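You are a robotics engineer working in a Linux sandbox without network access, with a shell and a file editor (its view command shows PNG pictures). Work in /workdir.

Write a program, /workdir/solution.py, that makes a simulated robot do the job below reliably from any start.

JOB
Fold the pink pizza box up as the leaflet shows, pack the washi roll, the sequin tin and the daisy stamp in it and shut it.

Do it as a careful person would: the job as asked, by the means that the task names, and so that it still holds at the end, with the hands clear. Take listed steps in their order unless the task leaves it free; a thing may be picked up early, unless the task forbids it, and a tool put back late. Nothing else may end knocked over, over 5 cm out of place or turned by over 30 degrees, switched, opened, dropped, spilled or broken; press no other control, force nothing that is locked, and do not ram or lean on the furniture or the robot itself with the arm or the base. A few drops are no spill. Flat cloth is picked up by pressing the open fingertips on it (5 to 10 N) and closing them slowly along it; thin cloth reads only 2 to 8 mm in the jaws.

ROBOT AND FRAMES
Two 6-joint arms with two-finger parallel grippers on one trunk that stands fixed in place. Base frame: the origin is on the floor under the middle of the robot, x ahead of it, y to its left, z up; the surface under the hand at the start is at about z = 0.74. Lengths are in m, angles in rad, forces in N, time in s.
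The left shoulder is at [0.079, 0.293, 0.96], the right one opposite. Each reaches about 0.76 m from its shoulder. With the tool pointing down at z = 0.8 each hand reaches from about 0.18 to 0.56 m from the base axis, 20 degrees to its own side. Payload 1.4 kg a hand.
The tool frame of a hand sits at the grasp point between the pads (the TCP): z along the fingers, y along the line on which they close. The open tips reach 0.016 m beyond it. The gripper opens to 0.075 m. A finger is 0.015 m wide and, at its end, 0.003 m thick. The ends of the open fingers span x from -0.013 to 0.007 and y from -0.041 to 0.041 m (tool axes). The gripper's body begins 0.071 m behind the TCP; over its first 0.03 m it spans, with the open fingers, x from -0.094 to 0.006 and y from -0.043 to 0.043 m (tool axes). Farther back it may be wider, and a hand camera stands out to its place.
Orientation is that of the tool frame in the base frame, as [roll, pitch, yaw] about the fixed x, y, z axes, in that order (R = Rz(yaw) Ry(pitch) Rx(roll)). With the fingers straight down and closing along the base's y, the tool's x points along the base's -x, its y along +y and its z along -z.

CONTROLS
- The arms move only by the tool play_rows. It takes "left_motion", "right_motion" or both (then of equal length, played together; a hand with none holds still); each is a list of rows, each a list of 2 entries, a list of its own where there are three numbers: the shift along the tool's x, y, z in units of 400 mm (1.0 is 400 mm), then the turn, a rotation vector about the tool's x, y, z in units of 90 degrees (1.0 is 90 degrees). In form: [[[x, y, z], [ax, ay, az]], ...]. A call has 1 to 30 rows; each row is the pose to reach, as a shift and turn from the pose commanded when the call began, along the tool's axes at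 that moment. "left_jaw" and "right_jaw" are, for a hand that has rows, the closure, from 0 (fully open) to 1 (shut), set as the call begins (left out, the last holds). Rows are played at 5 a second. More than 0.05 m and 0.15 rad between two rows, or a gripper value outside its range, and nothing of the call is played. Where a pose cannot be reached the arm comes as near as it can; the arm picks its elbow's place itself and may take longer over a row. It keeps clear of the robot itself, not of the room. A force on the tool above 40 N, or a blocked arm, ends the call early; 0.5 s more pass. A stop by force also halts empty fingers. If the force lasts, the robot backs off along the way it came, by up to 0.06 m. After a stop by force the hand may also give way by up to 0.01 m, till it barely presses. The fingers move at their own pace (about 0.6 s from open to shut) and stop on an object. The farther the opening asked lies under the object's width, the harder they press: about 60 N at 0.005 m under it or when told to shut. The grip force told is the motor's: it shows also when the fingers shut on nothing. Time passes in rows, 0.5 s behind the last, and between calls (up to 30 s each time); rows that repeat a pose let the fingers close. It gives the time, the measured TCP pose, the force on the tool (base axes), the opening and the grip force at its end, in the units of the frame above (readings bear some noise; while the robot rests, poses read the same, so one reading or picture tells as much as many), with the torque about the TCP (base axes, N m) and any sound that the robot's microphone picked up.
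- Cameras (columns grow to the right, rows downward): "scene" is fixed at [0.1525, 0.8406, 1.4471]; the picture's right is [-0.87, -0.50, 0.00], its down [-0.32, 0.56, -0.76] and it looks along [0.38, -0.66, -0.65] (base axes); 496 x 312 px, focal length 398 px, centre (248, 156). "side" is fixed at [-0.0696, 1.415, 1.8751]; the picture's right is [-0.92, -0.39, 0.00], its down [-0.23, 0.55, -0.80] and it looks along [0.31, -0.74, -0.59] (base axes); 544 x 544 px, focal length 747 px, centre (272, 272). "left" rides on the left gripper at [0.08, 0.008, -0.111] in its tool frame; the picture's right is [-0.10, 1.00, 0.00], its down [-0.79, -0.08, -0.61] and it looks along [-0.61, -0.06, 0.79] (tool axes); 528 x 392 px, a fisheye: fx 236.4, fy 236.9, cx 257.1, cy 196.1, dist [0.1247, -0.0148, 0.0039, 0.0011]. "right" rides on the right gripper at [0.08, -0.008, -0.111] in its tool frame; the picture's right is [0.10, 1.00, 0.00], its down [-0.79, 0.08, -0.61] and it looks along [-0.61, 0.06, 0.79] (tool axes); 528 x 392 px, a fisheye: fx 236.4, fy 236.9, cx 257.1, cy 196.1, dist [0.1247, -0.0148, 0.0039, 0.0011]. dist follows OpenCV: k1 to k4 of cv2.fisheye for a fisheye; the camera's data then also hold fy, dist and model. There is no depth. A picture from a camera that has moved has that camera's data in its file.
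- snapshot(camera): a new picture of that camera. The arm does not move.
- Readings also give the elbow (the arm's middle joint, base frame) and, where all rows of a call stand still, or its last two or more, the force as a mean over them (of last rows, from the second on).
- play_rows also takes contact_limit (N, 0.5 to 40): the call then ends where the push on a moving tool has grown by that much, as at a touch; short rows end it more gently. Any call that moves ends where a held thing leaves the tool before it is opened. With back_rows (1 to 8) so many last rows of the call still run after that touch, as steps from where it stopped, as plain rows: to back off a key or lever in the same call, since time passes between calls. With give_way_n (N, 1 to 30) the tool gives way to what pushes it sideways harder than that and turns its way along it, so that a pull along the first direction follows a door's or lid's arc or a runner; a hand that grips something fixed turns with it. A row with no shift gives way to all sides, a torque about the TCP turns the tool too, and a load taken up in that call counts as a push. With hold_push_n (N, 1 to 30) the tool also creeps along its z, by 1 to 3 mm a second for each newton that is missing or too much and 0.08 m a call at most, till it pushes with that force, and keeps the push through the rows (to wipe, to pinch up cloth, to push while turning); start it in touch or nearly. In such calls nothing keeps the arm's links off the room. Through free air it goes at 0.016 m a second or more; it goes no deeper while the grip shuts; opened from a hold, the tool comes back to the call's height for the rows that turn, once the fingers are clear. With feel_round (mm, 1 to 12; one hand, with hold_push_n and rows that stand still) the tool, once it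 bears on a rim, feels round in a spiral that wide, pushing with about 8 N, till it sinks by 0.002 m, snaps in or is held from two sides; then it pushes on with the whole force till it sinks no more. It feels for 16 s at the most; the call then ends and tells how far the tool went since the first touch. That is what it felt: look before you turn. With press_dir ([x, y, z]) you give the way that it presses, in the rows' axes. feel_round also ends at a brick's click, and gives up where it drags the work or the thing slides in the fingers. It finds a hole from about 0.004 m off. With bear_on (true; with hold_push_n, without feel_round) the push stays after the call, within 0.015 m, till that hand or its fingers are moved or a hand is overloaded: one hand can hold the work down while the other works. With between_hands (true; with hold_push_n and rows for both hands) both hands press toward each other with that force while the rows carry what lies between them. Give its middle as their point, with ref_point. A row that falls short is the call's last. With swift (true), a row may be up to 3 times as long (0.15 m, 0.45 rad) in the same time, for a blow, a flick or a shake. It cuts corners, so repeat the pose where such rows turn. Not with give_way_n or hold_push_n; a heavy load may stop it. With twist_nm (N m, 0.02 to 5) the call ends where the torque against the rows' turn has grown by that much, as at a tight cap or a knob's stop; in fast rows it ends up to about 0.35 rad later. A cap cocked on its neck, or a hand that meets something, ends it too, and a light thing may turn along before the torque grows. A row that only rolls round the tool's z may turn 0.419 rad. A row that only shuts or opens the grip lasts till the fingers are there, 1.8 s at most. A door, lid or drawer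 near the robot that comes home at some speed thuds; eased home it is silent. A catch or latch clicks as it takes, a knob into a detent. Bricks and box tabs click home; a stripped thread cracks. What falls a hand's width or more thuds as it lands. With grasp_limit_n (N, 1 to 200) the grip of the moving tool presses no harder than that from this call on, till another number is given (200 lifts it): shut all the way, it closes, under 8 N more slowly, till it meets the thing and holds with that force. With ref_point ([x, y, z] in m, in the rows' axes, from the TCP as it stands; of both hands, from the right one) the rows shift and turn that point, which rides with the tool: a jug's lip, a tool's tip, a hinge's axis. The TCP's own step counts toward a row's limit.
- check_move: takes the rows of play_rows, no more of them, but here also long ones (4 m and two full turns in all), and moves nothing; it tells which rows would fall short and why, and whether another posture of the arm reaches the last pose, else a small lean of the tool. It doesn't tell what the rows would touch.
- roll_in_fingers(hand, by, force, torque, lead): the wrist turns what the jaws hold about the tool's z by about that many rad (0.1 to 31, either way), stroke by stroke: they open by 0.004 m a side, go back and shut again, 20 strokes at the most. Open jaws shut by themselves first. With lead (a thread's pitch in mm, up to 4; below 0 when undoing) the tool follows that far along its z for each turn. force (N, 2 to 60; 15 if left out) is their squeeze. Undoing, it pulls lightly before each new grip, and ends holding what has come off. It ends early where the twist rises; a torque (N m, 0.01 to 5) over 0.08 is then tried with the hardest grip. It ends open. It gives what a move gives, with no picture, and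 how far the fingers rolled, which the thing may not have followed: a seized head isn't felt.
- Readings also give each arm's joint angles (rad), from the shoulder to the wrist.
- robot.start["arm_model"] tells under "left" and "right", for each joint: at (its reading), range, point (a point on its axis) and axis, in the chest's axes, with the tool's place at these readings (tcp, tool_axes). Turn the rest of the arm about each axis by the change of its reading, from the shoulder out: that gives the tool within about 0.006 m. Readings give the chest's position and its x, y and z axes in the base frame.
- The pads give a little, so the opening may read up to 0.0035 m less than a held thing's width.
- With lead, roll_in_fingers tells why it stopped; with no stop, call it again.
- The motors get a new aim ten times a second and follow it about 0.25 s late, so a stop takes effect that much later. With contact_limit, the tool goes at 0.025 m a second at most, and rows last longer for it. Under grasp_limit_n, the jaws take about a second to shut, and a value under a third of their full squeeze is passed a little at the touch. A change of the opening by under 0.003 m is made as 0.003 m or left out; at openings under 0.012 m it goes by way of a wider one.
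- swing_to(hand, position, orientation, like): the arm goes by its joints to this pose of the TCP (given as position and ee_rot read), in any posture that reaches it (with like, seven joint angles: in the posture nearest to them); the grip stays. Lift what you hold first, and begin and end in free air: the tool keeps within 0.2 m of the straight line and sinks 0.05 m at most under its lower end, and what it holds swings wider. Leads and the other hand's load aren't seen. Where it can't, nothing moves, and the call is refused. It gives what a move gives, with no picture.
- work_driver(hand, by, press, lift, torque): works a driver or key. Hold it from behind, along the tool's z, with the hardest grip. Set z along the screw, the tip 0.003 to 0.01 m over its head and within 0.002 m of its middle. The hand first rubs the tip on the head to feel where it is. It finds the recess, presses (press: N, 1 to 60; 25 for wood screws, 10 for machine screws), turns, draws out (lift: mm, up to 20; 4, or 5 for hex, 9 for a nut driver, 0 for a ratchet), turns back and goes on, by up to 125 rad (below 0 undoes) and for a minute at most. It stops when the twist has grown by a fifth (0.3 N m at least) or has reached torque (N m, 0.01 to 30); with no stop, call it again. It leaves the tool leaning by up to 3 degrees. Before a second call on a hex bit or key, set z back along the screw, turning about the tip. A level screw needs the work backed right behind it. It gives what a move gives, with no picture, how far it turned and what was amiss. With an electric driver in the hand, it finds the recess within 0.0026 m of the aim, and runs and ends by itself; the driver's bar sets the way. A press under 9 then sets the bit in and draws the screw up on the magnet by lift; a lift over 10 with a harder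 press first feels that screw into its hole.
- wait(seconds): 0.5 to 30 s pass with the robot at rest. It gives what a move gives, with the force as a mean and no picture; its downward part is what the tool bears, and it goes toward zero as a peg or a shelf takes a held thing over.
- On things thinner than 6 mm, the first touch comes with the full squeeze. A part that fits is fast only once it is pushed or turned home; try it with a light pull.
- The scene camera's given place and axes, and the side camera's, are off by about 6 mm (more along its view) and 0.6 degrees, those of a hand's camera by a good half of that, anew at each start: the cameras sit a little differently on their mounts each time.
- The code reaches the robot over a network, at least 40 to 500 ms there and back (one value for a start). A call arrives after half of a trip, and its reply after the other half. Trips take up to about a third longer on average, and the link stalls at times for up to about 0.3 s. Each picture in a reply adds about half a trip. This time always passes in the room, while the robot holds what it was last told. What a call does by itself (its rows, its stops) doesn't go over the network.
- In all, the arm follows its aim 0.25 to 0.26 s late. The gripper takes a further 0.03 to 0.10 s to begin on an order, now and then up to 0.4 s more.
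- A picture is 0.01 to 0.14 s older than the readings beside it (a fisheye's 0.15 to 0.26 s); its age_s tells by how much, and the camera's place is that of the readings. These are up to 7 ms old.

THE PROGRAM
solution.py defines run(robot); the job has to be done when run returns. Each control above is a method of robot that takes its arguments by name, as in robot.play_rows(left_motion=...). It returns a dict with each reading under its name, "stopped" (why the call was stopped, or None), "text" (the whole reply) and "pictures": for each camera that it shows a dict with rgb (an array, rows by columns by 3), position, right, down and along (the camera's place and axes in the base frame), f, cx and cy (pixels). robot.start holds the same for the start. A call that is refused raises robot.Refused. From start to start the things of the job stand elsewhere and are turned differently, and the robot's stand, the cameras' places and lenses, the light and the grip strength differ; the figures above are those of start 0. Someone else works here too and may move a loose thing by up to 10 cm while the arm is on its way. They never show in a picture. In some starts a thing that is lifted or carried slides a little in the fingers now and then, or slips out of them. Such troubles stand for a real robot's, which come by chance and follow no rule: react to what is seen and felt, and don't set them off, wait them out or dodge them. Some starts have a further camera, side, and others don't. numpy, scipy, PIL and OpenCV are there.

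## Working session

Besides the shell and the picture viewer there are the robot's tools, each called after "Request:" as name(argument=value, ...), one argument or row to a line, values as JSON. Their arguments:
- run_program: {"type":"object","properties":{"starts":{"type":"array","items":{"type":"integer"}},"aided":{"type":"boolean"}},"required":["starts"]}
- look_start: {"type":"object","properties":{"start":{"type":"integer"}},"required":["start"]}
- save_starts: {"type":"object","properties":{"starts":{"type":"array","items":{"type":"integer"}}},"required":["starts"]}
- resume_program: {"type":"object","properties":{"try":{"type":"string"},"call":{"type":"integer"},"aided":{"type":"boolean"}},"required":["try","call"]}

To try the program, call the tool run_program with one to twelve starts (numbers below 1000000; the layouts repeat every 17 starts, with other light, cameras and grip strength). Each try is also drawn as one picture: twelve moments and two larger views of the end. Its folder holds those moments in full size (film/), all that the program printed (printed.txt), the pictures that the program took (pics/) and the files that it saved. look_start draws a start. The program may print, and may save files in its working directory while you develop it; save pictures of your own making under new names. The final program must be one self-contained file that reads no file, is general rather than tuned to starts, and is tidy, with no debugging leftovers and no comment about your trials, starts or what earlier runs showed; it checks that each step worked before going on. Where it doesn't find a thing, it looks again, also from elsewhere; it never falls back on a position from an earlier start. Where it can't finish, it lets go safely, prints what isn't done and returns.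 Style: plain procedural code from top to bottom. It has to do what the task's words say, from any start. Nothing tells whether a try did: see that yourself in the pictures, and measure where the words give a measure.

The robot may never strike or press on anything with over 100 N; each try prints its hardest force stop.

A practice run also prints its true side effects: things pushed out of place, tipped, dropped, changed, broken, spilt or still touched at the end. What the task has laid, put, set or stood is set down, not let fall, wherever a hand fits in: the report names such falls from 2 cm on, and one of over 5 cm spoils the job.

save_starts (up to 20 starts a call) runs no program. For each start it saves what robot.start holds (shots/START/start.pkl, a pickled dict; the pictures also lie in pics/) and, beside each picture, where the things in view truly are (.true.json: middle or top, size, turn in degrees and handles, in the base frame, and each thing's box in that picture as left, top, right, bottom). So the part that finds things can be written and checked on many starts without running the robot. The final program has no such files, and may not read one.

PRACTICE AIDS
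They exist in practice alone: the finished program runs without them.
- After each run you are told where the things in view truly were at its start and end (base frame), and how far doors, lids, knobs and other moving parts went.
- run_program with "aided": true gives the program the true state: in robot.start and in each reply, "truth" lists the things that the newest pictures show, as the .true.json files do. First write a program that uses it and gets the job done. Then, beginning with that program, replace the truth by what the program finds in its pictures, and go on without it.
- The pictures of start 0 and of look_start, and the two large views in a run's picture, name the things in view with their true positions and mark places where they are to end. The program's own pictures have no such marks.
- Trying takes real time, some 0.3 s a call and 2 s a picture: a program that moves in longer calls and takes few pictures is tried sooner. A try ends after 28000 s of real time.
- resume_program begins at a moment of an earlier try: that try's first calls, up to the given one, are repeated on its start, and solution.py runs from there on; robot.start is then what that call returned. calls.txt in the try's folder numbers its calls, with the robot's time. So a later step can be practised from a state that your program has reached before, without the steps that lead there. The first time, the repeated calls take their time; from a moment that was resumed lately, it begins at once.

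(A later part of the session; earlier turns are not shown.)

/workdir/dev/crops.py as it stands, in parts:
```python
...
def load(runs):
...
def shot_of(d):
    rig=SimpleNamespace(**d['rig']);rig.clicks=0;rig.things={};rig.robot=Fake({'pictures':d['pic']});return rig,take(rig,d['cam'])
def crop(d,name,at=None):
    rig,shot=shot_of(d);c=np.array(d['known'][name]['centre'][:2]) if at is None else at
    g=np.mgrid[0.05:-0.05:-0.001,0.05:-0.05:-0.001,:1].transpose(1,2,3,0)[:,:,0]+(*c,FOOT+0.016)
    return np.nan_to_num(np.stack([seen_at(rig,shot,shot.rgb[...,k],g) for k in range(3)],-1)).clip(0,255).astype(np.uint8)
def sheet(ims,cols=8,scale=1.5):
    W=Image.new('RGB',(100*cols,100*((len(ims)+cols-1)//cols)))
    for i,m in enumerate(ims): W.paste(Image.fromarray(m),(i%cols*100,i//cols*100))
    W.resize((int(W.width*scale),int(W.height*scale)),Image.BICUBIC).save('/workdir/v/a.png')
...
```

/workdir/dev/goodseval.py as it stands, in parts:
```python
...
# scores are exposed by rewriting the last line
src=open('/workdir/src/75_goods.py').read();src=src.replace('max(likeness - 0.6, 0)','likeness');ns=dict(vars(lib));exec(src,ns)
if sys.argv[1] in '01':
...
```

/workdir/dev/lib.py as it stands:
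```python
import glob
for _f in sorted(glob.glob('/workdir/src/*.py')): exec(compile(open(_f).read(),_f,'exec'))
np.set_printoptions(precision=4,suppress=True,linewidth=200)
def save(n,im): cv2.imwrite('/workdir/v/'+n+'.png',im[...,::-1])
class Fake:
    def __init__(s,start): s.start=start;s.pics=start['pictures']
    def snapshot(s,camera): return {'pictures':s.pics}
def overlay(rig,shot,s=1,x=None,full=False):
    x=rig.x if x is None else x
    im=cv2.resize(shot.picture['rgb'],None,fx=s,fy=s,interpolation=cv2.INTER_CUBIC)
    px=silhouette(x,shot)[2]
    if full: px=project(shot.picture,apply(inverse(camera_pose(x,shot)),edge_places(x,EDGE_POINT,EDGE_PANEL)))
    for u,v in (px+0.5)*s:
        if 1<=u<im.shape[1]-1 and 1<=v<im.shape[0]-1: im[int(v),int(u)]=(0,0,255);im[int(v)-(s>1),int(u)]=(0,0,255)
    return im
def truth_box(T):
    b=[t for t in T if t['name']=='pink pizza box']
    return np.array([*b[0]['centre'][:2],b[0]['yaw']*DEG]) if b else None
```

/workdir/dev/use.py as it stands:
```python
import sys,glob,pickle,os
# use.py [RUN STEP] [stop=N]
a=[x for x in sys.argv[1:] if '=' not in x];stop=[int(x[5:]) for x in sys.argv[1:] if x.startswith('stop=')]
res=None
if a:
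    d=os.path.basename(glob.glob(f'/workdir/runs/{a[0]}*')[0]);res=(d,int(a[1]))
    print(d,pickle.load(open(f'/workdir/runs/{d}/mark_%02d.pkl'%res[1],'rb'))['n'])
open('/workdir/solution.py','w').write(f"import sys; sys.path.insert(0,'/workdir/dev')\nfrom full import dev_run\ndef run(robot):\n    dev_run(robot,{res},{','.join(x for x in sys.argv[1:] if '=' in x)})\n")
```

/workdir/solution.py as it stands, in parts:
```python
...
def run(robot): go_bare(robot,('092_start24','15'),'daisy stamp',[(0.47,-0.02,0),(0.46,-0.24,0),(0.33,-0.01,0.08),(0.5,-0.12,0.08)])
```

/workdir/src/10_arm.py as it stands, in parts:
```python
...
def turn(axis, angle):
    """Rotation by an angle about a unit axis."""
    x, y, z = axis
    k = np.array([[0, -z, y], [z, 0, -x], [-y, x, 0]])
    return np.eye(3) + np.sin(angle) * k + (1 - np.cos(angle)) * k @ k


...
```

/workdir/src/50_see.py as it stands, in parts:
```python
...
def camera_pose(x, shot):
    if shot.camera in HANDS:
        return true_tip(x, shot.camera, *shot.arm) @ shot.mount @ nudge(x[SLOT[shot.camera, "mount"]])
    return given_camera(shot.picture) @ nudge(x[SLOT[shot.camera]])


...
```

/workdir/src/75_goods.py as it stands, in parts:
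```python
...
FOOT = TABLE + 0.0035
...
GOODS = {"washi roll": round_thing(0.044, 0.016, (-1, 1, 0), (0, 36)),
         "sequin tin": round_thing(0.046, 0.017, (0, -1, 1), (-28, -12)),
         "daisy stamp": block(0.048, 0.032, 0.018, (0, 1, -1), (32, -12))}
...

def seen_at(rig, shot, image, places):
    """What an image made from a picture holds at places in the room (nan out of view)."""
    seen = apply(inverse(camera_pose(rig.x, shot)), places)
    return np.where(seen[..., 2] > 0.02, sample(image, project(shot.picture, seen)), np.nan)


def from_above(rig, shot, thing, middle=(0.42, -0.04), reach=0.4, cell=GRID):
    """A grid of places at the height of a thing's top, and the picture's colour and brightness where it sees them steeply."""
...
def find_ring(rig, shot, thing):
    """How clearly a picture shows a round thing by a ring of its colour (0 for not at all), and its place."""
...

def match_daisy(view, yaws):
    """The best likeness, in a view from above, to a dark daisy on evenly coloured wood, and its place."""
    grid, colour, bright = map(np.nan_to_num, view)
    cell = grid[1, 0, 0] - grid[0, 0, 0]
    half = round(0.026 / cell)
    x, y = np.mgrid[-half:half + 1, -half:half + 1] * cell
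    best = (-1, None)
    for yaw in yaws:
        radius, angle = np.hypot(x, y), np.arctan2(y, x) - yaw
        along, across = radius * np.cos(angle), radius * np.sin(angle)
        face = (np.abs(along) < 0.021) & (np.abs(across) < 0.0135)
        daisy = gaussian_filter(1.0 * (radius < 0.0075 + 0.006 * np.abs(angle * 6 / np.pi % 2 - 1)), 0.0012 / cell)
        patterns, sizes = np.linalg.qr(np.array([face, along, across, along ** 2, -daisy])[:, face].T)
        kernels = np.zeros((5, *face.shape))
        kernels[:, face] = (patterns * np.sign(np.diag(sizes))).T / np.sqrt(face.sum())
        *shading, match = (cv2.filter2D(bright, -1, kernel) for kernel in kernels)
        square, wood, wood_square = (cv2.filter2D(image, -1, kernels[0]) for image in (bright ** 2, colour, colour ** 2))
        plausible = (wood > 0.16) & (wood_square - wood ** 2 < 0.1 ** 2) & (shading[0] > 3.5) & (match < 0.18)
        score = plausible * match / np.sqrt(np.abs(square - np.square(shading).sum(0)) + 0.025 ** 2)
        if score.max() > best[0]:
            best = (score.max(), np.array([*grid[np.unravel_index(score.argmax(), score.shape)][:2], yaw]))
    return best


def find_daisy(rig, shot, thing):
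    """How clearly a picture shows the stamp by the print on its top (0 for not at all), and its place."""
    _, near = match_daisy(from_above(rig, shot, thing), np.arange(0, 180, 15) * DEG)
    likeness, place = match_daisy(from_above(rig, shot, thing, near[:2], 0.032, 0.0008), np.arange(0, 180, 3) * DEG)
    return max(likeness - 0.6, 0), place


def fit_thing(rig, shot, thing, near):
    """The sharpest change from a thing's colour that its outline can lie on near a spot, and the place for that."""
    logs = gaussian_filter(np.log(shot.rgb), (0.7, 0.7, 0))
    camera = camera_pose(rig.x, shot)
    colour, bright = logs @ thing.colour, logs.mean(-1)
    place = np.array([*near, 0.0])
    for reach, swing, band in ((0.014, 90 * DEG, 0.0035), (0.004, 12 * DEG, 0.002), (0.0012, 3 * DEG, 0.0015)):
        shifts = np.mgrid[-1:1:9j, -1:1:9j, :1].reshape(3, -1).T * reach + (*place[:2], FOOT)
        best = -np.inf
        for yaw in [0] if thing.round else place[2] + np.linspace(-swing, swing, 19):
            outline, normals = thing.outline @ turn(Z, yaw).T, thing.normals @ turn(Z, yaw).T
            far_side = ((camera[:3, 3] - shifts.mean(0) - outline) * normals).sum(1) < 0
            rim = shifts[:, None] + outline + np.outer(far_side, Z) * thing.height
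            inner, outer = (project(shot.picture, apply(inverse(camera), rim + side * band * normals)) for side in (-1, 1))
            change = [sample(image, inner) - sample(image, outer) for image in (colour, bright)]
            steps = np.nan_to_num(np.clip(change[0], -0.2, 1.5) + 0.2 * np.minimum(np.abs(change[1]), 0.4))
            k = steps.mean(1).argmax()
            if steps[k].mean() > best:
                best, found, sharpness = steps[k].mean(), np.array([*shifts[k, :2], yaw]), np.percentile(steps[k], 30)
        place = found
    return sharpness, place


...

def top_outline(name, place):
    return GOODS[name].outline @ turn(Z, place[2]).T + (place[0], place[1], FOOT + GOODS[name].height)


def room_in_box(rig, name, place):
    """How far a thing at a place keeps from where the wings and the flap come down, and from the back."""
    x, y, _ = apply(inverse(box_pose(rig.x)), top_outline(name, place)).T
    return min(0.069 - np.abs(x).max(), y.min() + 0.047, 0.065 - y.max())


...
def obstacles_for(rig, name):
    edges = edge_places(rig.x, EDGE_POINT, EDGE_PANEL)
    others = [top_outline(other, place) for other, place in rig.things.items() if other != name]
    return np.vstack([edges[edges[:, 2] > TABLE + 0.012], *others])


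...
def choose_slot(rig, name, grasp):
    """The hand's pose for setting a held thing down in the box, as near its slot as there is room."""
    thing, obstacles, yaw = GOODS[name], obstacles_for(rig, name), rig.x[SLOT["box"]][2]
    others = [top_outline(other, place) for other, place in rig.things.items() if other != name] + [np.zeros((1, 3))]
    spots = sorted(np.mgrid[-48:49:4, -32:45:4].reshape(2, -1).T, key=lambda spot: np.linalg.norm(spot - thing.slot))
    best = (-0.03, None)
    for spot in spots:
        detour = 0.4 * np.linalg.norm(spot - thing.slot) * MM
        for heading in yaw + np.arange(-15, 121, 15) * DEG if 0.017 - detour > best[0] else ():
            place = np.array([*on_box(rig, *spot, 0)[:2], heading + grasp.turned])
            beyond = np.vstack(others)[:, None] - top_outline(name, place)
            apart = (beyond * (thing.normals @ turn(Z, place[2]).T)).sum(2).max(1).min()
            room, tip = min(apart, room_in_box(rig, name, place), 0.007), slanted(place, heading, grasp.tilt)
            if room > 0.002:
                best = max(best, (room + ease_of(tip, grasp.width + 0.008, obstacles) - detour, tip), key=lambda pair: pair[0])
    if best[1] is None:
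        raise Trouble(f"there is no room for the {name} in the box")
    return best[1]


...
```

```bash
cd /workdir; cat src/80_steps.py src/90_run.py
```

```text
# ---------------------------------------------------------------- the leaflet's steps
# Each step is one attempt, and tells whether it worked. Folded card springs back, so each crease
# is bent past its place and held there. The places (x, y, yaw) are where the hands can do a step.

SIDES_PLACE = (0.35, 0.21, -90)
FRONT_EARS_WAY = [(0.35, 0.3, -100), (0.41, 0.375, -154)]
BACK_EARS_WAY = [(0.35, 0.34, -120), (0.35, 0.33, -60), (0.37, 0.33, -10)]
ROLL_PLACE = (0.354, 0.164, 3)
BACK_WALL_PLACE = (0.465, 0.172, 31)
PACK_PLACE = (0.345, 0.15, 12)
LID_PLACE = (0.42, 0.17, 8)
PALM_GAP = 0.064
FRONT_CORNER = ["front wall", "wall top", "inner wall", "left side", "right side", "left front ear", "right front ear"]
FRONT_GRIP = grip_on("front wall", (10, -97), (np.sin(35 * DEG), np.cos(35 * DEG)), 1, 3.3)


def look_down(rig, *creases, moved=0.004):
    look_from(rig, 0.1, creases, moved, left=(0.33, 0.36, 0.87), right=(0.33, 0.03, 0.87))


def lies_at(rig, place, within=0.012):
    return np.linalg.norm(way_to(rig, place) * (1, 1, 0.15)) < within


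def carry(rig, way):
    """Slide the box by its left side along a way of places, unless it already lies at the last."""
    if not lies_at(rig, way[-1]):
        nearest = np.argmin([abs(way_to(rig, place)[2]) for place in way])
        take_by_side(rig, *way[nearest:])
        let_go(rig, "left")
        look_down(rig, moved=0.005)


def raise_side(rig, side, angle, slant=0):
    """With the same side's hand, get under a flat side, pinch it and take it to an angle."""
    hand, sign = side.split()[0], (-1 if "left" in side else 1)
    grip = side_grip(hand, side, [bent(rig, {side: 35}), bent(rig, {side: angle})], slant)
    get_under(rig, hand, on_box(rig, sign * 124.8, 0, 0), -sign * box_pose(rig.x)[:3, 0])
    rig.x = bent(rig, {side: 35})
    go(rig, hand, gripping(rig.x, grip), swing=0.05, step=0.004, push=NO_PUSH)
    return grip


def set_side(rig, side, grip):
    """With the left hand pinching a side, bend it far in, let it come back upright and see that it stays."""
    bend(rig, {"left": grip}, {side: 143}, push=-3 * Z)
    pause(rig, 10)
    bend(rig, {"left": grip}, {side: 84})
    let_go(rig, "left")
    look_down(rig, side, moved=0.01)
    return crease(rig, side) > 74


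def fold_left_side(rig):
    slide_to(rig, SIDES_PLACE)
    if crease(rig, "left side") < 30:
        hold_down(rig, "right", (95, 0), 22)
        grip = raise_side(rig, "left side", 143)
        lift_off(rig, "right")
        travel(rig, right=parked("right"))
        shut_on_card(rig, "left")
    else:
        grip = side_grip("left", "left side", [rig.x, bent(rig, {"left side": 143})])
        pinch(rig, "left", grip)
    return set_side(rig, "left side", grip)


def fold_right_side(rig):
    if crease(rig, "right side") < 35:
        take_by_side(rig, SIDES_PLACE)
        travel(rig, jaws={"right": 0}, right=easy_pose("right", on_box(rig, 130, 0, 90), 30))
        bear(rig, left=-22 * Z)
        look(rig, "right", moved=0.005)
        grip = raise_side(rig, "right side", 85, 12)
        let_go(rig, "left")
        travel(rig, left=parked("left"))
        shut_on_card(rig, "right")
        bend(rig, {"right": grip}, {"right side": reach_of(rig, "right", grip, "right side", 100)}, push=-3 * Z)
        pause(rig, 6)
        bend(rig, {"right": grip}, {"right side": crease(rig, "right side") * SET_SHARE})
        let_go(rig, "right")
        look_down(rig, "right side", moved=0.01)
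    travel(rig, right=parked("right"))
    grip = side_grip("left", "right side", [rig.x, bent(rig, {"right side": 143})], 22)
    pinch(rig, "left", grip)
    return set_side(rig, "right side", grip)


def fold_ear(rig, ear, way, held):
    carry(rig, way)
    across, along = (-1 if "left" in ear else 1), (-1 if "front" in ear else 1)
    grip = grip_on(ear, (across * 109, along * 103), (-across, 0), -1)
    hold_down(rig, "right", held, 4)
    angle = reach_of(rig, "left", grip, ear, 148)
    pinch(rig, "left", grip)
    bend(rig, {"left": grip}, {ear: angle})
    pause(rig, 8)
    bend(rig, {"left": grip}, {ear: angle * SET_SHARE})
    let_go(rig, "left")
    lift_off(rig, "right")
    look_down(rig, ear)
    return crease(rig, ear) > 72


def raise_front_wall(rig):
    carry(rig, BACK_EARS_WAY)
    inward = box_pose(rig.x)[:3, 1]
    hold_down(rig, "left", (0, 20), 20, 10)
    if crease(rig, "front wall") < 12:
        get_under(rig, "right", on_box(rig, 0, -169.3, 0), inward)
        rig.x = bent(rig, {"front wall": 8})
    else:
        travel(rig, jaws={"right": jaw_for(0.03)}, right=shovel("right", on_box(rig, 0, -185, 12), inward, 50, 0.03))
    go(rig, "right", shovel("right", on_box(rig, 0, -155, 12), inward, 50, 0.03), step=0.004, swing=0.06, push=NO_PUSH)
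    for angle, leans, force in ((40, (50, 50), 2.2), (70, (50, 45), 2.2), (92, (45, 45), 3)):
        sweep(rig, "right", "inner wall", [(0, -152)], {"front wall": angle}, inward, leans, force)
    pause(rig, 8)
    sweep(rig, "right", "inner wall", [(0, -152)], {"front wall": 48}, inward, (45, 50), 0)
    go(rig, "right", shifted(rig.aim["right"], -0.04 * inward))
    lift_off(rig, "left", 0.12)
    rig.x = bent(rig, {"front wall": 52})
    look_from(rig, creases=["front wall"], left=(0.33, 0.42, 0.89), right=(0.33, 0.0, 0.89))
    return crease(rig, "front wall") > 35


def eased(hand, tip):
    """The pose tipped about the line of the jaws, to the side that spares the joints."""
    return max([tip @ pose(rot=turn(Y, side * 20 * DEG)) for side in (1, -1)], key=lambda m: joint_room(hand, m))


def roll_over(rig):
    """With the right hand, push the inner wall over into the box."""
    inward, gap = box_pose(rig.x)[:3, 1], 0.046
    hold_down(rig, "left", (0, 105), 15, 10)

    def rolling(wall, rolled, lean):
        top = min(0.65 * rolled, 95)
        x = bent(rig, {"front wall": wall, "wall top": top, "inner wall": rolled - top})
        return eased("right", shovel("right", outer_face(x, "inner wall", (0, -160))[0], inward, lean, -gap - 0.002))

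    # The front wall's angle, how far the inner wall is rolled, the hand's lean, its push inward and down.
    marks = [(50, 0, 35, 0, 0), (90, 0, 30, 0.5, 0), (90, 30, 25, 3.2, 2.8), (90, 60, 20, 2, 5),
             (90, 80, 12, -1.5, 6), (90, 100, 6, -3.5, 5.5), (90, 135, 0, -4, 4)]
    rolled = crease(rig, "wall top") + crease(rig, "inner wall")
    if rolled > 70:
        marks = [(crease(rig, "front wall"), rolled, 35, 0, 0), (90, rolled, 8, 3.5, 2), (90, rolled + 8, 4, 1, 6), (90, 135, 0, -3, 5)]
    travel(rig, 0.1, jaws={"right": jaw_for(gap)}, right=shifted(rolling(*marks[0][:3]), -0.03 * inward))
    go(rig, "right", rolling(*marks[0][:3]), step=0.008)
    for a, b in zip(marks, marks[1:]):
        rows = np.linspace(a, b, 9)[1:]
        follow(rig, {"right": [rolling(*row[:3]) for row in rows]}, {"right": rows[:, 3:] @ [inward, -Z]})


def seat_tabs(rig, astride):
    """Squeeze the inner wall to the front wall and, with a light grip, press it down till its tabs click."""
    clicks = rig.clicks
    for _ in range(4):
        set_jaw(rig, "right", 0, 15)
        set_jaw(rig, "right", 0, 3, 12)
        set_jaw(rig, "right", 0, 3, 12 * 15 / np.clip(rig.reply["right_gripper_force"], 9, 15))
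        gap = rig.reply["right_finger_gap"]
        for push in (14, 17, 20) if 0.005 < gap < 0.012 else ():
            if rig.clicks == clicks and tip_pose(rig, "right")[2, 3] > TABLE + 0.013:
                bear(rig, right=-push * Z)
        bear(rig, right=NO_PUSH)
        if rig.clicks > clicks:
            break
        go(rig, "right", shifted(astride, 0.008 * Z), astride, jaw=jaw_for(gap + 0.004), step=0.004)
    set_jaw(rig, "right", 0.04)
    lift_off(rig, "right", 0.1)


def press_home(rig):
    """With both open fingertips of the left hand, press on the wall's top till the tabs are home."""
    on_top = hand_pose("left", on_box(rig, 0, -64.5, 51), -Z, box_pose(rig.x)[:3, 0])
    travel(rig, right=parked("right"))
    travel(rig, 0.1, {"left": 0}, left=shifted(on_top, 0.012 * Z))
    go(rig, "left", on_top, step=0.003)
    bear(rig, left=-8 * Z)
    bear(rig, left=-16 * Z)
    pause(rig, 5)
    lift_off(rig, "left", 0.1)


def roll_inner_wall(rig):
    cameras = {"left": (0.36, 0.34, 0.89), "right": (0.39, -0.02, 0.89)}
    if not lies_at(rig, ROLL_PLACE, 0.025):
        travel(rig, 0.14, right=parked("right"))
        take_by_side(rig, ROLL_PLACE)
        let_go(rig, "left")
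        look_from(rig, moved=0.005, **cameras)
    if crease(rig, "front wall") < 80 or not rig.clicks:
        inward = box_pose(rig.x)[:3, 1]
        astride = eased("right", hand_pose("right", on_box(rig, 0, -55.6, 21), -Z, inward))
        rig.shapes = [dict.fromkeys(FRONT_CORNER, 90), {"front wall": 52, "wall top": 56, "inner wall": 50},
                      {"front wall": 50, "wall top": 0, "inner wall": 0}]
        if crease(rig, "front wall") < 80:
            roll_over(rig)
            go(rig, "right", astride, jaw=jaw_for(0.032), step=0.004, push=NO_PUSH, rest=2)
            lift_off(rig, "left")
            travel(rig, left=easy_pose("left", cameras["left"]))
        else:
            travel(rig, jaws={"right": jaw_for(0.04)}, right=astride)
        seat_tabs(rig, astride)
        rig.x[SLOT["box"][:2]] += 0.008 * inward[:2]
        look_from(rig, creases=["front wall"], moved=0.012, **cameras)
    if crease(rig, "front wall") > 80:
        press_home(rig)
        look_from(rig, creases=["front wall"], **cameras)
    if crease(rig, "front wall") < 80 or not rig.clicks:
        return False
    for hinge in FRONT_CORNER:
        forget(rig, hinge, 0.5 * DEG, 90 * DEG)
    return True


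def hold_front(rig):
    """Have the right hand pinch the front wall, if it doesn't already."""
    if rig.jaw["right"] < 1 or not 0.005 < rig.reply["right_finger_gap"] < 0.012:
        pinch(rig, "right", FRONT_GRIP, 0.14, from_above=True)


def raise_back_wall(rig):
    front = {"right": FRONT_GRIP}
    hold_front(rig)
    bend(rig, front, {}, BACK_WALL_PLACE)
    look_from(rig, 0.1, left=(0.33, 0.4, 0.9))
    inward = -box_pose(rig.x)[:3, 1]
    bend(rig, front, {"floor": 6})
    travel(rig, 0.1, jaws={"left": jaw_for(0.05)}, left=shovel("left", on_box(rig, -20, 300, 9), inward, 50, 0.05))
    go(rig, "left", shovel("left", on_box(rig, -20, 268, 9), inward, 50, 0.05), step=0.006)
    bend(rig, front, {"floor": 0})
    rig.x = bent(rig, {"back wall": 3})
    sweep(rig, "left", "flap", [(-20, 270)], {"back wall": 45}, inward, (50, 45), 1, 0.05)
    sweep(rig, "left", "flap", [(-20, 270)], {"back wall": 92}, inward, (45, 45), 1, 0.025)
    pause(rig, 6)
    sweep(rig, "left", "flap", [(-20, 270)], {"back wall": 45}, inward, (45, 35), 0, 0.025)
    go(rig, "left", backed(rig.aim["left"], 0.03), step=0.01)
    loosen(rig, "lid", 3 * DEG)
    look_from(rig, 0.2, ["back wall"], left=(0.3, 0.36, 0.96))
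    return crease(rig, "back wall") > 25


def look_at_lid(rig, *creases):
    travel(rig, 0.25, {"left": 0}, left=easy_pose("left", (0.36, 0.38, 1.0)))
    loosen(rig, "floor", 0.01)
    loosen(rig, "lid", 2 * DEG)
    look(rig, "left", "right", creases=["back wall", *creases])


def fold_on_lid(rig, grip, first, last, angle, least):
    """Fold a wing or the flap in. The right hand sets the box's place and pitch so that the left can follow."""
    grips = {"left": grip, "right": FRONT_GRIP}
    travel(rig, 0.25, {"left": 0}, left=easy_pose("left", (0.36, 0.38, 1.0)))
    hold_front(rig)
    bend(rig, {"right": FRONT_GRIP}, {"floor": first["floor"]}, first["place"])
    look_at_lid(rig)
    pinch(rig, "left", grip, 0.2)
    bend(rig, grips, {"floor": last["floor"], "back wall": last["back wall"], grip.panel: angle}, last["place"])
    pause(rig, 7)
    if grip.panel == "flap":
        bend(rig, grips, {"back wall": 42, "floor": 0, "flap": angle * SET_SHARE}, (0.43, 0.18, 8))
    else:
        bend(rig, grips, {"back wall": 42, grip.panel: angle * SET_SHARE})
    let_go(rig, "left")
    look_at_lid(rig, grip.panel)
    return crease(rig, grip.panel) > least


def fold_left_wing(rig):
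    grip = grip_on("left wing", (-102, 212), (np.sin(33 * DEG), -np.cos(33 * DEG)), 1)
    return fold_on_lid(rig, grip, {"place": (0.479, 0.19, 32), "floor": 35},
                       {"place": (0.459, 0.19, 32), "floor": 9, "back wall": 34}, 152, 78)


def fold_right_wing(rig):
    grip = grip_on("right wing", (102, 212), (-np.sin(35 * DEG), -np.cos(35 * DEG)), -1)
    return fold_on_lid(rig, grip, {"place": (0.402, 0.178, 61), "floor": 0},
                       {"place": (0.402, 0.178, 61), "floor": 0, "back wall": 54}, 152, 78)


def fold_flap(rig):
    grip = grip_on("flap", (0, 270), (np.sin(37 * DEG), -np.cos(37 * DEG)), -1)
    return fold_on_lid(rig, grip, {"place": (0.45, 0.21, 10), "floor": 10},
                       {"place": (0.45, 0.21, 10), "floor": 15, "back wall": 15}, 112, 45)


def set_box_down(rig, place):
    """Slide the box to a place by its front wall and let go of it."""
    hold_front(rig)
    bend(rig, {"right": FRONT_GRIP}, {"floor": 0}, place)
    let_go(rig, "right", 0)
    forget(rig, "floor", 0.1 * DEG, 0)
    travel(rig, 0.14, {"right": 0}, right=easy_pose("right", (0.36, 0.0, 0.9)))
    look(rig, "left", "right", creases=["back wall"])


def pack(rig, name):
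    if not lies_at(rig, PACK_PLACE, 0.025):
        set_box_down(rig, PACK_PLACE)
    look_for(rig, name)
    if room_in_box(rig, name, rig.things[name]) < -0.003:
        grasp = pick_up(rig, name)
        try:
            travel(rig, right=shifted(choose_slot(rig, name, grasp), 0.083 * Z))
            look(rig, "left", "right", moved=0.002)
            set_down(rig, name, grasp, choose_slot(rig, name, grasp))
        except Trouble as trouble:
            if rig.jaw["right"] == 1 and not isinstance(trouble, Slip):
                set_down(rig, name, grasp, grasp.tip)
            raise
        look_for(rig, name)
    return room_in_box(rig, name, rig.things[name]) > -0.003


def palm(x):
    """The left hand, open, with its far fingertip on the lid and, once the lid is flat enough, its near one by the hinge."""
    at, normal = outer_face(x, "lid", (0, 190))
    lean = np.arctan2(-normal @ box_pose(x)[:3, 1], -normal[2]) / DEG
    return shovel("left", at, -box_pose(x)[:3, 1], min(lean, 50), -PALM_GAP)


def swing_lid_over(rig):
    """The right hand holds the front wall down while the left brings the lid over the box."""
    backward = box_pose(rig.x)[:3, 1]
    wall_top = shovel("right", on_box(rig, 0, -62, 51), backward, 48)
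    travel(rig, jaws={"right": 1}, right=shifted(wall_top, 0.011 * Z))
    go(rig, "right", wall_top, step=0.003)
    bear(rig, right=-6 * Z)
    bear(rig, right=3 * backward - 12 * Z)
    rig.x = bent(rig, {"back wall": crease(rig, "back wall") - 8})
    behind = shovel("left", outer_face(rig.x, "lid", (0, 226))[0], -backward, 53)
    travel(rig, 0.2, {"left": 1}, left=shifted(behind, 0.05 * backward))
    go(rig, "left", behind, step=0.008)
    sweep(rig, "left", "lid", [(0, 226), (0, 190)], {"back wall": 90}, -backward, (53, 50), 0.8, 0)
    go(rig, "left", palm(rig.x), jaw=jaw_for(PALM_GAP), rest=2)
    way = states(rig.x, bent(rig, {"lid": 60}))
    pushes = [force * outer_face(x, "lid", (0, 190))[1] for x, force in zip(way, np.linspace(1, 3, len(way)))]
    follow(rig, {"left": [palm(x) for x in way]}, {"left": pushes})
    rig.x = way[-1]
    bear(rig, left=-backward - 3.5 * Z)
    bear(rig, right=-5 * Z)
    bear(rig, right=NO_PUSH)
    go(rig, "right", *(shovel("right", on_box(rig, 0, y, z), backward, 48) for y, z in ((-75, 58), (-115, 80))), step=0.012)


def tuck_flap(rig):
    """The right fingertip folds the flap under and leads it past the front wall while the left hand lowers the lid."""
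    backward, rest = box_pose(rig.x)[:3, 1], crease(rig, "flap")

    def touching(x, along):
        at, normal = outer_face(x, "flap", (0, 245.8 + along))
        return shovel("right", at, backward, 42), normal

    first = touching(rig.x, 26)[0]
    go(rig, "right", shifted(first, 0.025 * Z - 0.035 * backward), shifted(first, 0.018 * Z), step=0.012)
    go(rig, "right", first, step=0.004)
    # The lid's and the flap's angle, the fingertip's distance from the flap's crease, its push and the left's push down.
    marks = np.array([(60, rest, 26, 0.5, 3.5), (60, 88, 26, 2.1, 4.5), (60, 104, 28, 2.8, 6), (72, 106, 32, 2.6, 7), (80, 100, 17, 2.6, 7)])
    rows = np.vstack([np.linspace(a, b, 7)[1:] for a, b in zip(marks, marks[1:])])
    paths, pushes = {"left": [], "right": []}, {"left": [], "right": []}
    for lid, flap, along, force, down in rows:
        x = bent(rig, {"lid": lid, "flap": flap})
        tip, normal = touching(x, along)
        paths["left"].append(palm(x))
        paths["right"].append(tip)
        pushes["right"].append(force * normal)
        pushes["left"].append(-backward * max(force * normal @ backward, 1) - down * Z)
    follow(rig, paths, pushes, rest=0)
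    rig.x = bent(rig, {"lid": 80, "flap": 95})
    away = shovel("right", on_box(rig, 0, -100, 75), backward, 42)
    follow(rig, {"right": between(rig.aim["right"], away, 0.008), "left": [rig.aim["left"]]}, {"right": NO_PUSH, "left": -2 * backward - 7 * Z})


def shut_lid(rig):
    if crease(rig, "lid") < 30:
        set_box_down(rig, LID_PLACE)
    if crease(rig, "lid") < 84:
        rig.shapes = [dict.fromkeys(["back wall", "lid", "flap", "left wing", "right wing"], 90)]
        rig.shapes += [{"back wall": wall, "lid": lid, "flap": 60} for wall in (35, 50, 65, 80) for lid in (0, 35, 53, 70)]
        swing_lid_over(rig)
        tuck_flap(rig)
        way = states(rig.x, bent(rig, {"lid": 89.5, "flap": 90}), 2 * DEG)
        follow(rig, {"left": [palm(x) for x in way]})
        pause(rig, 10)
        travel(rig, jaws={"right": 0}, right=easy_pose("right", (0.33, -0.03, 0.87)))
        lift_off(rig, "left", 0.2)
        pause(rig, 5)
        look_from(rig, 0.2, ["lid"], left=(0.33, 0.36, 0.87), right=(0.33, -0.03, 0.87))
    return crease(rig, "lid") > 84
# ---------------------------------------------------------------- the job

TRIES = 4
STEPS = [
    ("find the box", find_box),
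    ("learn how the arms sit", learn_arms),
    ("fold the left side up", fold_left_side),
    ("fold the right side up", fold_right_side),
    ("fold the left front ear in", lambda rig: fold_ear(rig, "left front ear", FRONT_EARS_WAY, (30, 180))),
    ("fold the right front ear in", lambda rig: fold_ear(rig, "right front ear", FRONT_EARS_WAY, (15, 185))),
    ("fold the left back ear in", lambda rig: fold_ear(rig, "left back ear", BACK_EARS_WAY, (45, -140))),
    ("fold the right back ear in", lambda rig: fold_ear(rig, "right back ear", BACK_EARS_WAY, (-45, -140))),
    ("fold the front wall up", raise_front_wall),
    ("roll the inner wall over", roll_inner_wall),
    ("fold the back wall up", raise_back_wall),
    ("fold the left wing in", fold_left_wing),
    ("fold the right wing in", fold_right_wing),
    ("fold the flap in", fold_flap),
    ("pack the washi roll", lambda rig: pack(rig, "washi roll")),
    ("pack the sequin tin", lambda rig: pack(rig, "sequin tin")),
    ("pack the daisy stamp", lambda rig: pack(rig, "daisy stamp")),
    ("shut the lid", shut_lid)]


def withdraw(rig):
    """Stop pushing, let go and raise both hands."""
    for hand in HANDS:
        with suppress(Trouble, rig.robot.Refused):
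            rig.aim[hand] = reachable(hand, tip_pose(rig, hand))
            rig.push[hand] = NO_PUSH
            set_jaw(rig, hand, np.clip(rig.reply[hand + "_finger_gap"] + 0.012, 0.03, JAW_SPAN), 3)
        with suppress(Trouble, rig.robot.Refused):
            clear = reachable(hand, backed(rig.aim[hand], 0.06))
            go(rig, hand, clear, step=0.01)
    for hand, side in HANDS.items():
        with suppress(Trouble, rig.robot.Refused):
            go(rig, hand, reachable(hand, shifted(rig.aim[hand], (0, side * 0.03, 0.03))), step=0.05)
        with suppress(Trouble, rig.robot.Refused):
            travel(rig, 0.2, **{hand: parked(hand)})
            reorder(rig, hand)


def do_step(rig, what, step):
    """Try a step a few times, letting go and finding the box anew after a mishap."""
    lost = False
    for _ in range(TRIES):
        try:
            if lost:
                find_box(rig, [hinge for hinge in HINGES if hinge in what or (hinge == "back wall" and crease(rig, hinge) > 10)])
            lost = False
            if step(rig):
                return True
            print(f"Tried to {what}, but it didn't hold.")
        except (Trouble, rig.robot.Refused) as trouble:
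            print(f"Tried to {what}, but {trouble}.")
            withdraw(rig)
            lost = True
    return False


def run(robot):
    rig = new_rig(robot)
    for number, (what, step) in enumerate(STEPS):
        if not do_step(rig, what, step):
            withdraw(rig)
            print("Not done: " + "; ".join(what for what, _ in STEPS[number:]) + ".")
            return
```

```bash
cd /workdir; cat > dev/false.py <<'E'
import sys; sys.path.insert(0,'/workdir/dev')
from crops import *
O=sum([pickle.load(open(f'/workdir/dev/ge{k}.pkl','rb')) for k in (0,1)],[])
D={(d['run'],d['n']):d for d in pickle.load(open('/workdir/dev/goods.pkl','rb'))}
O=[o for o in O if o['name']=='daisy stamp']
e=lambda o:np.linalg.norm(o['p'][:2]-o['t']['centre'][:2])*1e3
bad=sorted([o for o in O if e(o)>=18],key=lambda o:-o['s'])[:12]
good=sorted([o for o in O if e(o)<18],key=lambda o:o['s'])[:12]
for o in bad+good: print(o['run'],o['n'],o['cam'],round(o['s'],2),o['p'].round(3),round(e(o)),o['now'])
sheet([crop(D[o['run'],o['n']],'daisy stamp',o['p'][:2]) for o in bad+good],6,1.8)
print(len([o for o in O if e(o)>=18]),len(O), 'missed though in view', [(o['run'],o['n'],o['cam']) for o in O if e(o)>=18 and o['now']].__len__())
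E
python3 dev/false.py
```

```text
092_start26 379 right 0.82 [0.328 0.045 1.518] 244 True
088_start10 437 right 0.8 [ 0.232 -0.106  0.   ] 277 True
080_start14 394 right 0.78 [ 0.532 -0.145  0.   ] 93 True
087_start14 401 right 0.78 [ 0.53  -0.147  0.   ] 92 True
092_start24 398 right 0.76 [0.318 0.039 1.728] 164 True
088_start7 346 right 0.75 [0.292 0.053 1.1  ] 172 True
092_start32 412 right 0.73 [ 0.525 -0.219  1.518] 85 True
092_start18 389 right 0.72 [0.419 0.259 2.618] 424 True
092_start27 423 right 0.7 [ 0.499 -0.192  2.094] 143 True
092_start24 389 right 0.7 [ 0.508 -0.472  1.204] 430 True
092_start18 411 right 0.69 [ 0.407 -0.251  0.052] 135 True
088_start13 420 right 0.68 [0.366 0.049 1.518] 93 True
092_start24 368 right 0.69 [ 0.27  -0.116  2.042] 9 True
080_start14 419 right 0.71 [ 0.45  -0.096  1.571] 3 True
080_start14 414 right 0.73 [ 0.451 -0.096  1.571] 3 True
087_start14 421 right 0.74 [ 0.452 -0.096  1.571] 3 True
093_start24 429 right 0.75 [ 0.458 -0.241  0.471] 1 True
080_start5 429 right 0.76 [ 0.565 -0.273  0.576] 7 True
088_start16 388 right 0.76 [ 0.496 -0.226  0.052] 6 True
080_start3 394 right 0.76 [ 0.628 -0.259  3.089] 7 True
080_start4 467 right 0.8 [0.377 0.15  0.   ] 3 True
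088_start12 413 right 0.8 [ 0.426 -0.033  1.204] 3 True
080_start3 374 right 0.8 [ 0.627 -0.257  0.   ] 5 True
092_start18 388 left 0.81 [ 0.502 -0.161  1.257] 4 True
85 234 missed though in view 85
```

View /workdir/v/a.png

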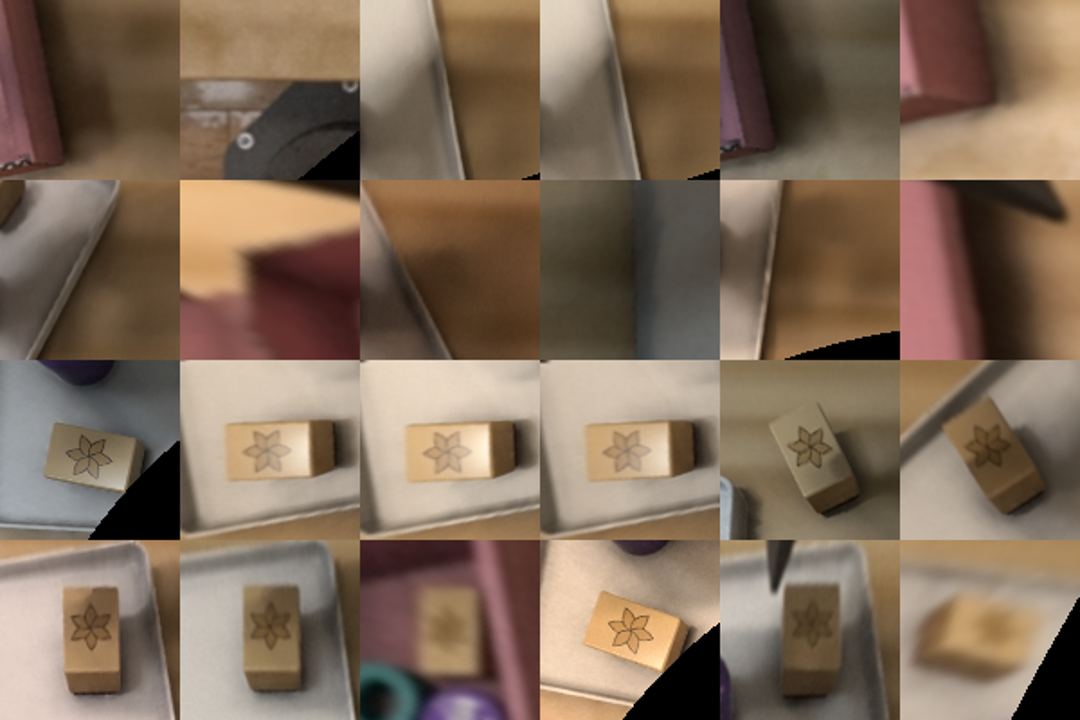

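```bash
cd /workdir; cat > dev/tmpl.py <<'E'
import sys; sys.path.insert(0,'/workdir/dev')
from crops import *
O=sum([pickle.load(open(f'/workdir/dev/ge{k}.pkl','rb')) for k in (0,1)],[])
D={(d['run'],d['n']):d for d in pickle.load(open('/workdir/dev/goods.pkl','rb'))}
e=lambda o:np.linalg.norm(o['p'][:2]-o['t']['centre'][:2])*1e3
ims={True:[],False:[]}
for o in O:
    if o['name']=='daisy stamp' and e(o)<18 and o['s']>0.8:
        rig,shot=shot_of(D[o['run'],o['n']])
        g=np.mgrid[-.032:.032:.0004,-.032:.032:.0004,:1].transpose(1,2,3,0)[:,:,0]@turn(Z,o['p'][2]).T+(*o['p'][:2],FOOT+0.018)
        m=seen_at(rig,shot,shot.bright,g);m=m-np.nanmedian(m[40:120,55:105])
        ims[o['hover']].append(m)
out=np.hstack([np.nanmedian(v,0) for v in ims.values()]);print([len(v) for v in ims.values()],np.nanmin(out),np.nanmax(out))
Image.fromarray(np.clip(180+np.nan_to_num(out)*350,0,255).astype(np.uint8)).resize((960,480),Image.BICUBIC).save('v/a.png')
np.save('dev/tmpl.npy',out)
E
python3 dev/tmpl.py; grep -n "bright" src/50_see.py | head
```

```text
[48, 91] -0.8130727 0.34610987
44:    shot.bright = np.log(shot.rgb.mean(-1))
47:    shot.votes = (shot.bright > 3.8) * (1.0 * card - wood)
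89:    window = cv2.resize(np.exp(shot.bright[v:v + 40, u:u + 36]), None, fx=4, fy=4, interpolation=cv2.INTER_CUBIC)
150:    pink, red, bright = (sum(sample(image, line + k * sideways) for k in (-1.5, 0, 1.5)) / 3
151:                         for image in (shot.pink, shot.red, shot.bright))
154:    plausible = ((bright[:, 12:] > bright[:, :-12] - 0.7) & (bright[:, :-12] > bright[:, 12:] - 1.3)
```

View /workdir/v/a.png

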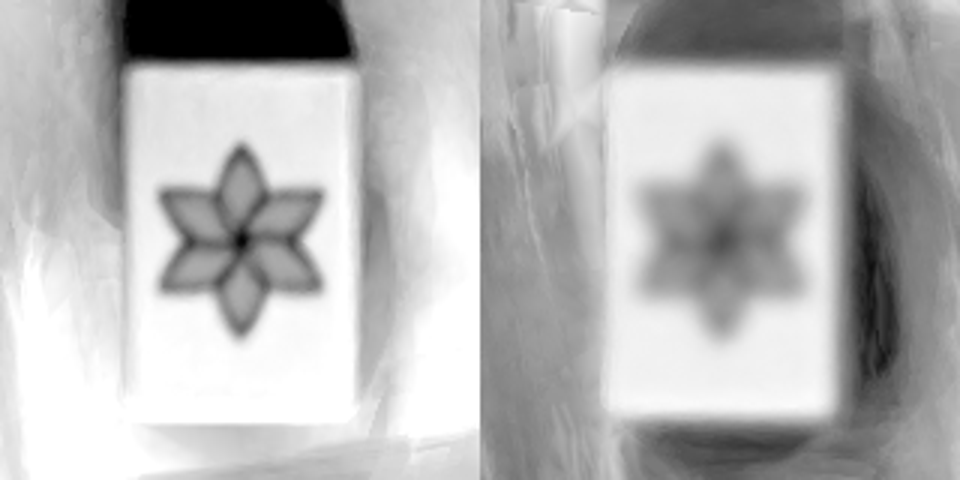

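```bash
cd /workdir; python3 - <<'E'
import re
s=open('src/75_goods.py').read()
a=s.index('def match_daisy');b=s.index('def fit_thing')
new='''def match_daisy(view, yaws):
    """The best likeness, in a view from above, to a dark daisy on evenly coloured wood, and its place."""
    grid, colour, bright = (np.nan_to_num(image).astype(np.float32) for image in view)
    cell = grid[1, 0, 0] - grid[0, 0, 0]
    half = round(0.026 / cell)
    x, y = np.mgrid[-half:half + 1, -half:half + 1] * cell
    best = (-1, None)
    for yaw in yaws:
        radius, angle = np.hypot(x, y), np.arctan2(y, x) - yaw
        along, across = radius * np.cos(angle), radius * np.sin(angle)
        face = (np.abs(along) < 0.021) & (np.abs(across) < 0.0135)
        daisy = gaussian_filter(1.0 * (radius < 0.0075 + 0.006 * np.abs(angle * 6 / np.pi % 2 - 1)), 0.0012 / cell)
        patterns, sizes = np.linalg.qr(np.array([face, along, across, along ** 2, across ** 2, -daisy])[:, face].T)
        kernels = np.zeros((6, *face.shape))
        kernels[:, face] = (patterns * np.sign(np.diag(sizes))).T / np.sqrt(face.sum())
        *shading, match = (cv2.filter2D(bright, -1, kernel) for kernel in kernels)
        square, wood, wood_square = (cv2.filter2D(image, -1, kernels[0]) for image in (bright ** 2, colour, colour ** 2))
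        plausible = (wood > 0.16) & (wood_square - wood ** 2 < 0.1 ** 2) & (shading[0] > 3.5) & (match < 0.18)
        score = plausible * match / np.sqrt(np.abs(square - np.square(shading).sum(0)) + 0.025 ** 2)
        if score.max() > best[0]:
            best = (score.max(), np.array([*grid[np.unravel_index(score.argmax(), score.shape)][:2], yaw]))
    return best


def find_daisy(rig, shot, thing):
    """How clearly a picture shows the stamp by the print on its top and its edge (0 for not at all), and its place."""
    _, near = match_daisy(from_above(rig, shot, thing), np.arange(0, 180, 15) * DEG)
    likeness, place = match_daisy(from_above(rig, shot, thing, near[:2], 0.032, 0.0008), np.arange(0, 180, 3) * DEG)
    rim, band = top_outline(thing, place), 0.002 * thing.normals @ turn(Z, place[2]).T
    steps = sum(np.abs(seen_at(rig, shot, image, rim + band) - seen_at(rig, shot, image, rim - band))
                for image in (np.log(shot.rgb) @ thing.colour, shot.bright))
    return (likeness, np.percentile(np.nan_to_num(steps), [25, 35, 50])), place


'''
s=s[:a]+new+s[b:]
s=s.replace('''def top_outline(name, place):
    return GOODS[name].outline @ turn(Z, place[2]).T + (place[0], place[1], FOOT + GOODS[name].height)


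''','')
s=s.replace('''def seen_at(''','''def top_outline(thing, place):
    return thing.outline @ turn(Z, place[2]).T + (place[0], place[1], FOOT + thing.height)


def seen_at(''',1)
s=s.replace('top_outline(name, place)).T','top_outline(GOODS[name], place)).T').replace('top_outline(other, place)','top_outline(GOODS[other], place)').replace('- top_outline(name, place)','- top_outline(thing, place)')
open('src/75_goods.py','w').write(s)
s=open('dev/goodseval.py').read()
s=s.replace(";f=0\n",";f=0\n            if not thing.round: s,f=s[0],s[1][1]\n")
open('dev/goodseval.py','w').write(s)
E
grep -n top_outline src/*.py dev/*.py; time (python3 dev/goodseval.py 0 da & python3 dev/goodseval.py 1 da; wait); python3 dev/goodseval.py rep
```

```text
src/75_goods.py:26:def top_outline(thing, place):
src/75_goods.py:89:    rim, band = top_outline(thing, place), 0.002 * thing.normals @ turn(Z, place[2]).T
src/75_goods.py:150:    x, y, _ = apply(inverse(box_pose(rig.x)), top_outline(GOODS[name], place)).T
src/75_goods.py:169:    others = [top_outline(GOODS[other], place) for other, place in rig.things.items() if other != name]
src/75_goods.py:193:    others = [top_outline(GOODS[other], place) for other, place in rig.things.items() if other != name] + [np.zeros((1, 3))]
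src/75_goods.py:200:            beyond = np.vstack(others)[:, None] - top_outline(thing, place)
117 452.2017352581024
117 469.9781861305237
daisy stamp 148 86 score pct [0.74 0.78 0.82 0.86 0.88] err [ 4. 10.]
 weak 0.65/0.49/7/0/80.3:394rH 0.67/0.39/6/2/88.16:388rH 0.68/0.47/7/0/80.5:429rH 0.71/0.12/4/-4/92.18:388l 0.71/0.15/1/2/93.24:429rH 0.72/0.11/4/3/92.18:425l 0.74/0.14/4/2/80.14:371l 0.74/0.14/7/0/88.10:379l
 false 0.68/0.07/170/89/87.14:381rH 0.67/0.04/431/-54/88.15:438r 0.66/0.07/170/89/80.14:374rH 0.66/0.02/414/26/87.8:351r 0.65/0.03/261/-78/88.7:392r 0.65/0.02/405/61/92.26:373r 0.65/0.02/382/-78/92.24:392r 0.64/0.04/203/-67/92.25:347rH
 yaw 0.77/0.19/3/-7/87.1:386l 0.79/0.38/5/4/80.5:449r 0.71/0.12/4/-4/92.18:388l 0.79/0.21/3/-3/87.14:421rH 0.72/0.11/4/3/92.18:425l 0.79/0.34/4/-2/80.3:409r 0.84/0.45/5/-2/80.5:448l 0.82/0.36/5/2/87.1:444r 0.87/0.39/2/-2/88.12:433rH 0.88/0.21/5/2/88.16:348rH
real	7m51.642s
user	15m6.859s
sys	0m7.114s
```

```bash
cd /workdir; python3 - <<'E'
import pickle,numpy as np
O=sum([pickle.load(open(f'/workdir/dev/ge{k}.pkl','rb')) for k in (0,1)],[])
e=lambda o:np.linalg.norm(o['p'][:2]-o['t']['centre'][:2])*1e3
G=[(round(o['s'],2),round(o['f'],2)) for o in O if e(o)<18];B=[(round(o['s'],2),round(o['f'],2)) for o in O if e(o)>=18]
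f=lambda L:' '.join(f'{a:.2f}/{b:.2f}' for a,b in L)
print('good low edge',f(sorted(G,key=lambda g:g[1])[:14]))
print('bad high edge',f(sorted(B,key=lambda g:-g[1])[:14]))
for w in (0.5,1,):
  sc=lambda g:g[0]+w*min(g[1],0.15)
  print(w,np.round(sorted(map(sc,G))[:8],2),np.round(sorted(map(sc,B))[::-1][:8],2))
print('hover misses',[(o['run'],o['n'],round(o['s'],2)) for o in O if e(o)>=18 and o['hover'] and o['now']].__len__())
E
python3 - <<'E'
import sys,time; sys.path.insert(0,'/workdir/dev')
from crops import *
D=pickle.load(open('/workdir/dev/goods.pkl','rb'))
import cProfile,pstats
rig,shot=shot_of(D[40])
cProfile.run("find_daisy(rig,shot,GOODS['daisy stamp']);find_ring(rig,shot,GOODS['washi roll'])",'/tmp/p')
pstats.Stats('/tmp/p').sort_stats('tottime').print_stats(6)
E
```

```text
good low edge 0.86/0.08 0.86/0.10 0.72/0.11 0.71/0.12 0.74/0.14 0.74/0.14 0.71/0.15 0.75/0.15 0.83/0.16 0.86/0.17 0.84/0.18 0.80/0.18 0.80/0.18 0.79/0.18
bad high edge 0.52/0.13 0.62/0.08 0.66/0.07 0.68/0.07 0.62/0.07 0.50/0.07 0.61/0.07 0.61/0.06 0.59/0.06 0.63/0.06 0.58/0.06 0.58/0.06 0.53/0.06 0.63/0.06
0.5 [0.72 0.75 0.75 0.77 0.78 0.78 0.81 0.81] [0.72 0.7  0.69 0.67 0.66 0.66 0.66 0.66]
1 [0.8  0.82 0.83 0.83 0.83 0.86 0.88 0.88] [0.75 0.73 0.71 0.7  0.69 0.69 0.69 0.68]
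hover misses 47
Mon Dec 28 02:59:41 2026    /tmp/p

         20634 function calls in 2.605 seconds

   Ordered by: internal time
   List reduced from 209 to 6 due to restriction <6>

   ncalls  tottime  percall  cumtime  percall filename:lineno(function)
      648    1.926    0.003    1.926    0.003 {filter2D}
        2    0.125    0.063    2.160    1.080 /workdir/src/75_goods.py:61(match_daisy)
       22    0.069    0.003    0.069    0.003 {built-in method scipy.ndimage._nd_image.geometric_transform}
        6    0.045    0.008    0.045    0.008 {method 'sort' of 'numpy.ndarray' objects}
        3    0.042    0.014    0.233    0.078 /workdir/src/75_goods.py:36(from_above)
      549    0.039    0.000    0.039    0.000 {built-in method numpy.array}
```

```bash
cd /workdir; python3 - <<'E'
s=open('src/75_goods.py').read()
s=s.replace("(np.nan_to_num(image).astype(np.float32) for image in view)","map(np.nan_to_num, view)")
s=s.replace("    return (likeness, np.percentile(np.nan_to_num(steps), [25, 35, 50])), place\n","    return max(likeness + min(np.percentile(np.nan_to_num(steps), 35), 0.15) - 0.78, 0), place\n")
open('src/75_goods.py','w').write(s)
E
python3 - <<'E'
import sys,time; sys.path.insert(0,'/workdir/dev')
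from crops import *
O=sum([pickle.load(open(f'/workdir/dev/ge{k}.pkl','rb')) for k in (0,1)],[])
D={(d['run'],d['n']):d for d in pickle.load(open('/workdir/dev/goods.pkl','rb'))}
e=lambda o:np.linalg.norm(o['p'][:2]-o['t']['centre'][:2])*1e3
L=[]
for o in O:
    if e(o)>=18:
        d=D[o['run'],o['n']];rig,shot=shot_of(d);c=np.array(o['t']['centre'])
        g=top_outline(GOODS['daisy stamp'],[*c[:2],o['t']['yaw']*DEG]);away=g-camera_pose(rig.x,shot)[:3,3]
        if np.isfinite(seen_at(rig,shot,shot.bright,g)).all() and (np.hypot(away[:,0],away[:,1])<-1.7*away[:,2]).all(): L.append(d)
print(len(L),[(d['run'],d['n'],d['hover']) for d in L])
sheet([crop(d,'daisy stamp') for d in L[:24]],8,1.3)
E
python3 dev/use.py 092_start24 15 tries=3
```

```text
15 [('087_start8', 390, False), ('088_start15', 438, False), ('088_start7', 346, False), ('092_start18', 389, False), ('092_start18', 426, False), ('093_start24', 402, True), ('087_start1', 387, False), ('087_start8', 344, False), ('088_start10', 437, False), ('088_start13', 420, False), ('088_start15', 421, False), ('092_start24', 346, False), ('092_start26', 370, False), ('092_start27', 443, True), ('092_start32', 390, False)]
092_start24 383
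```

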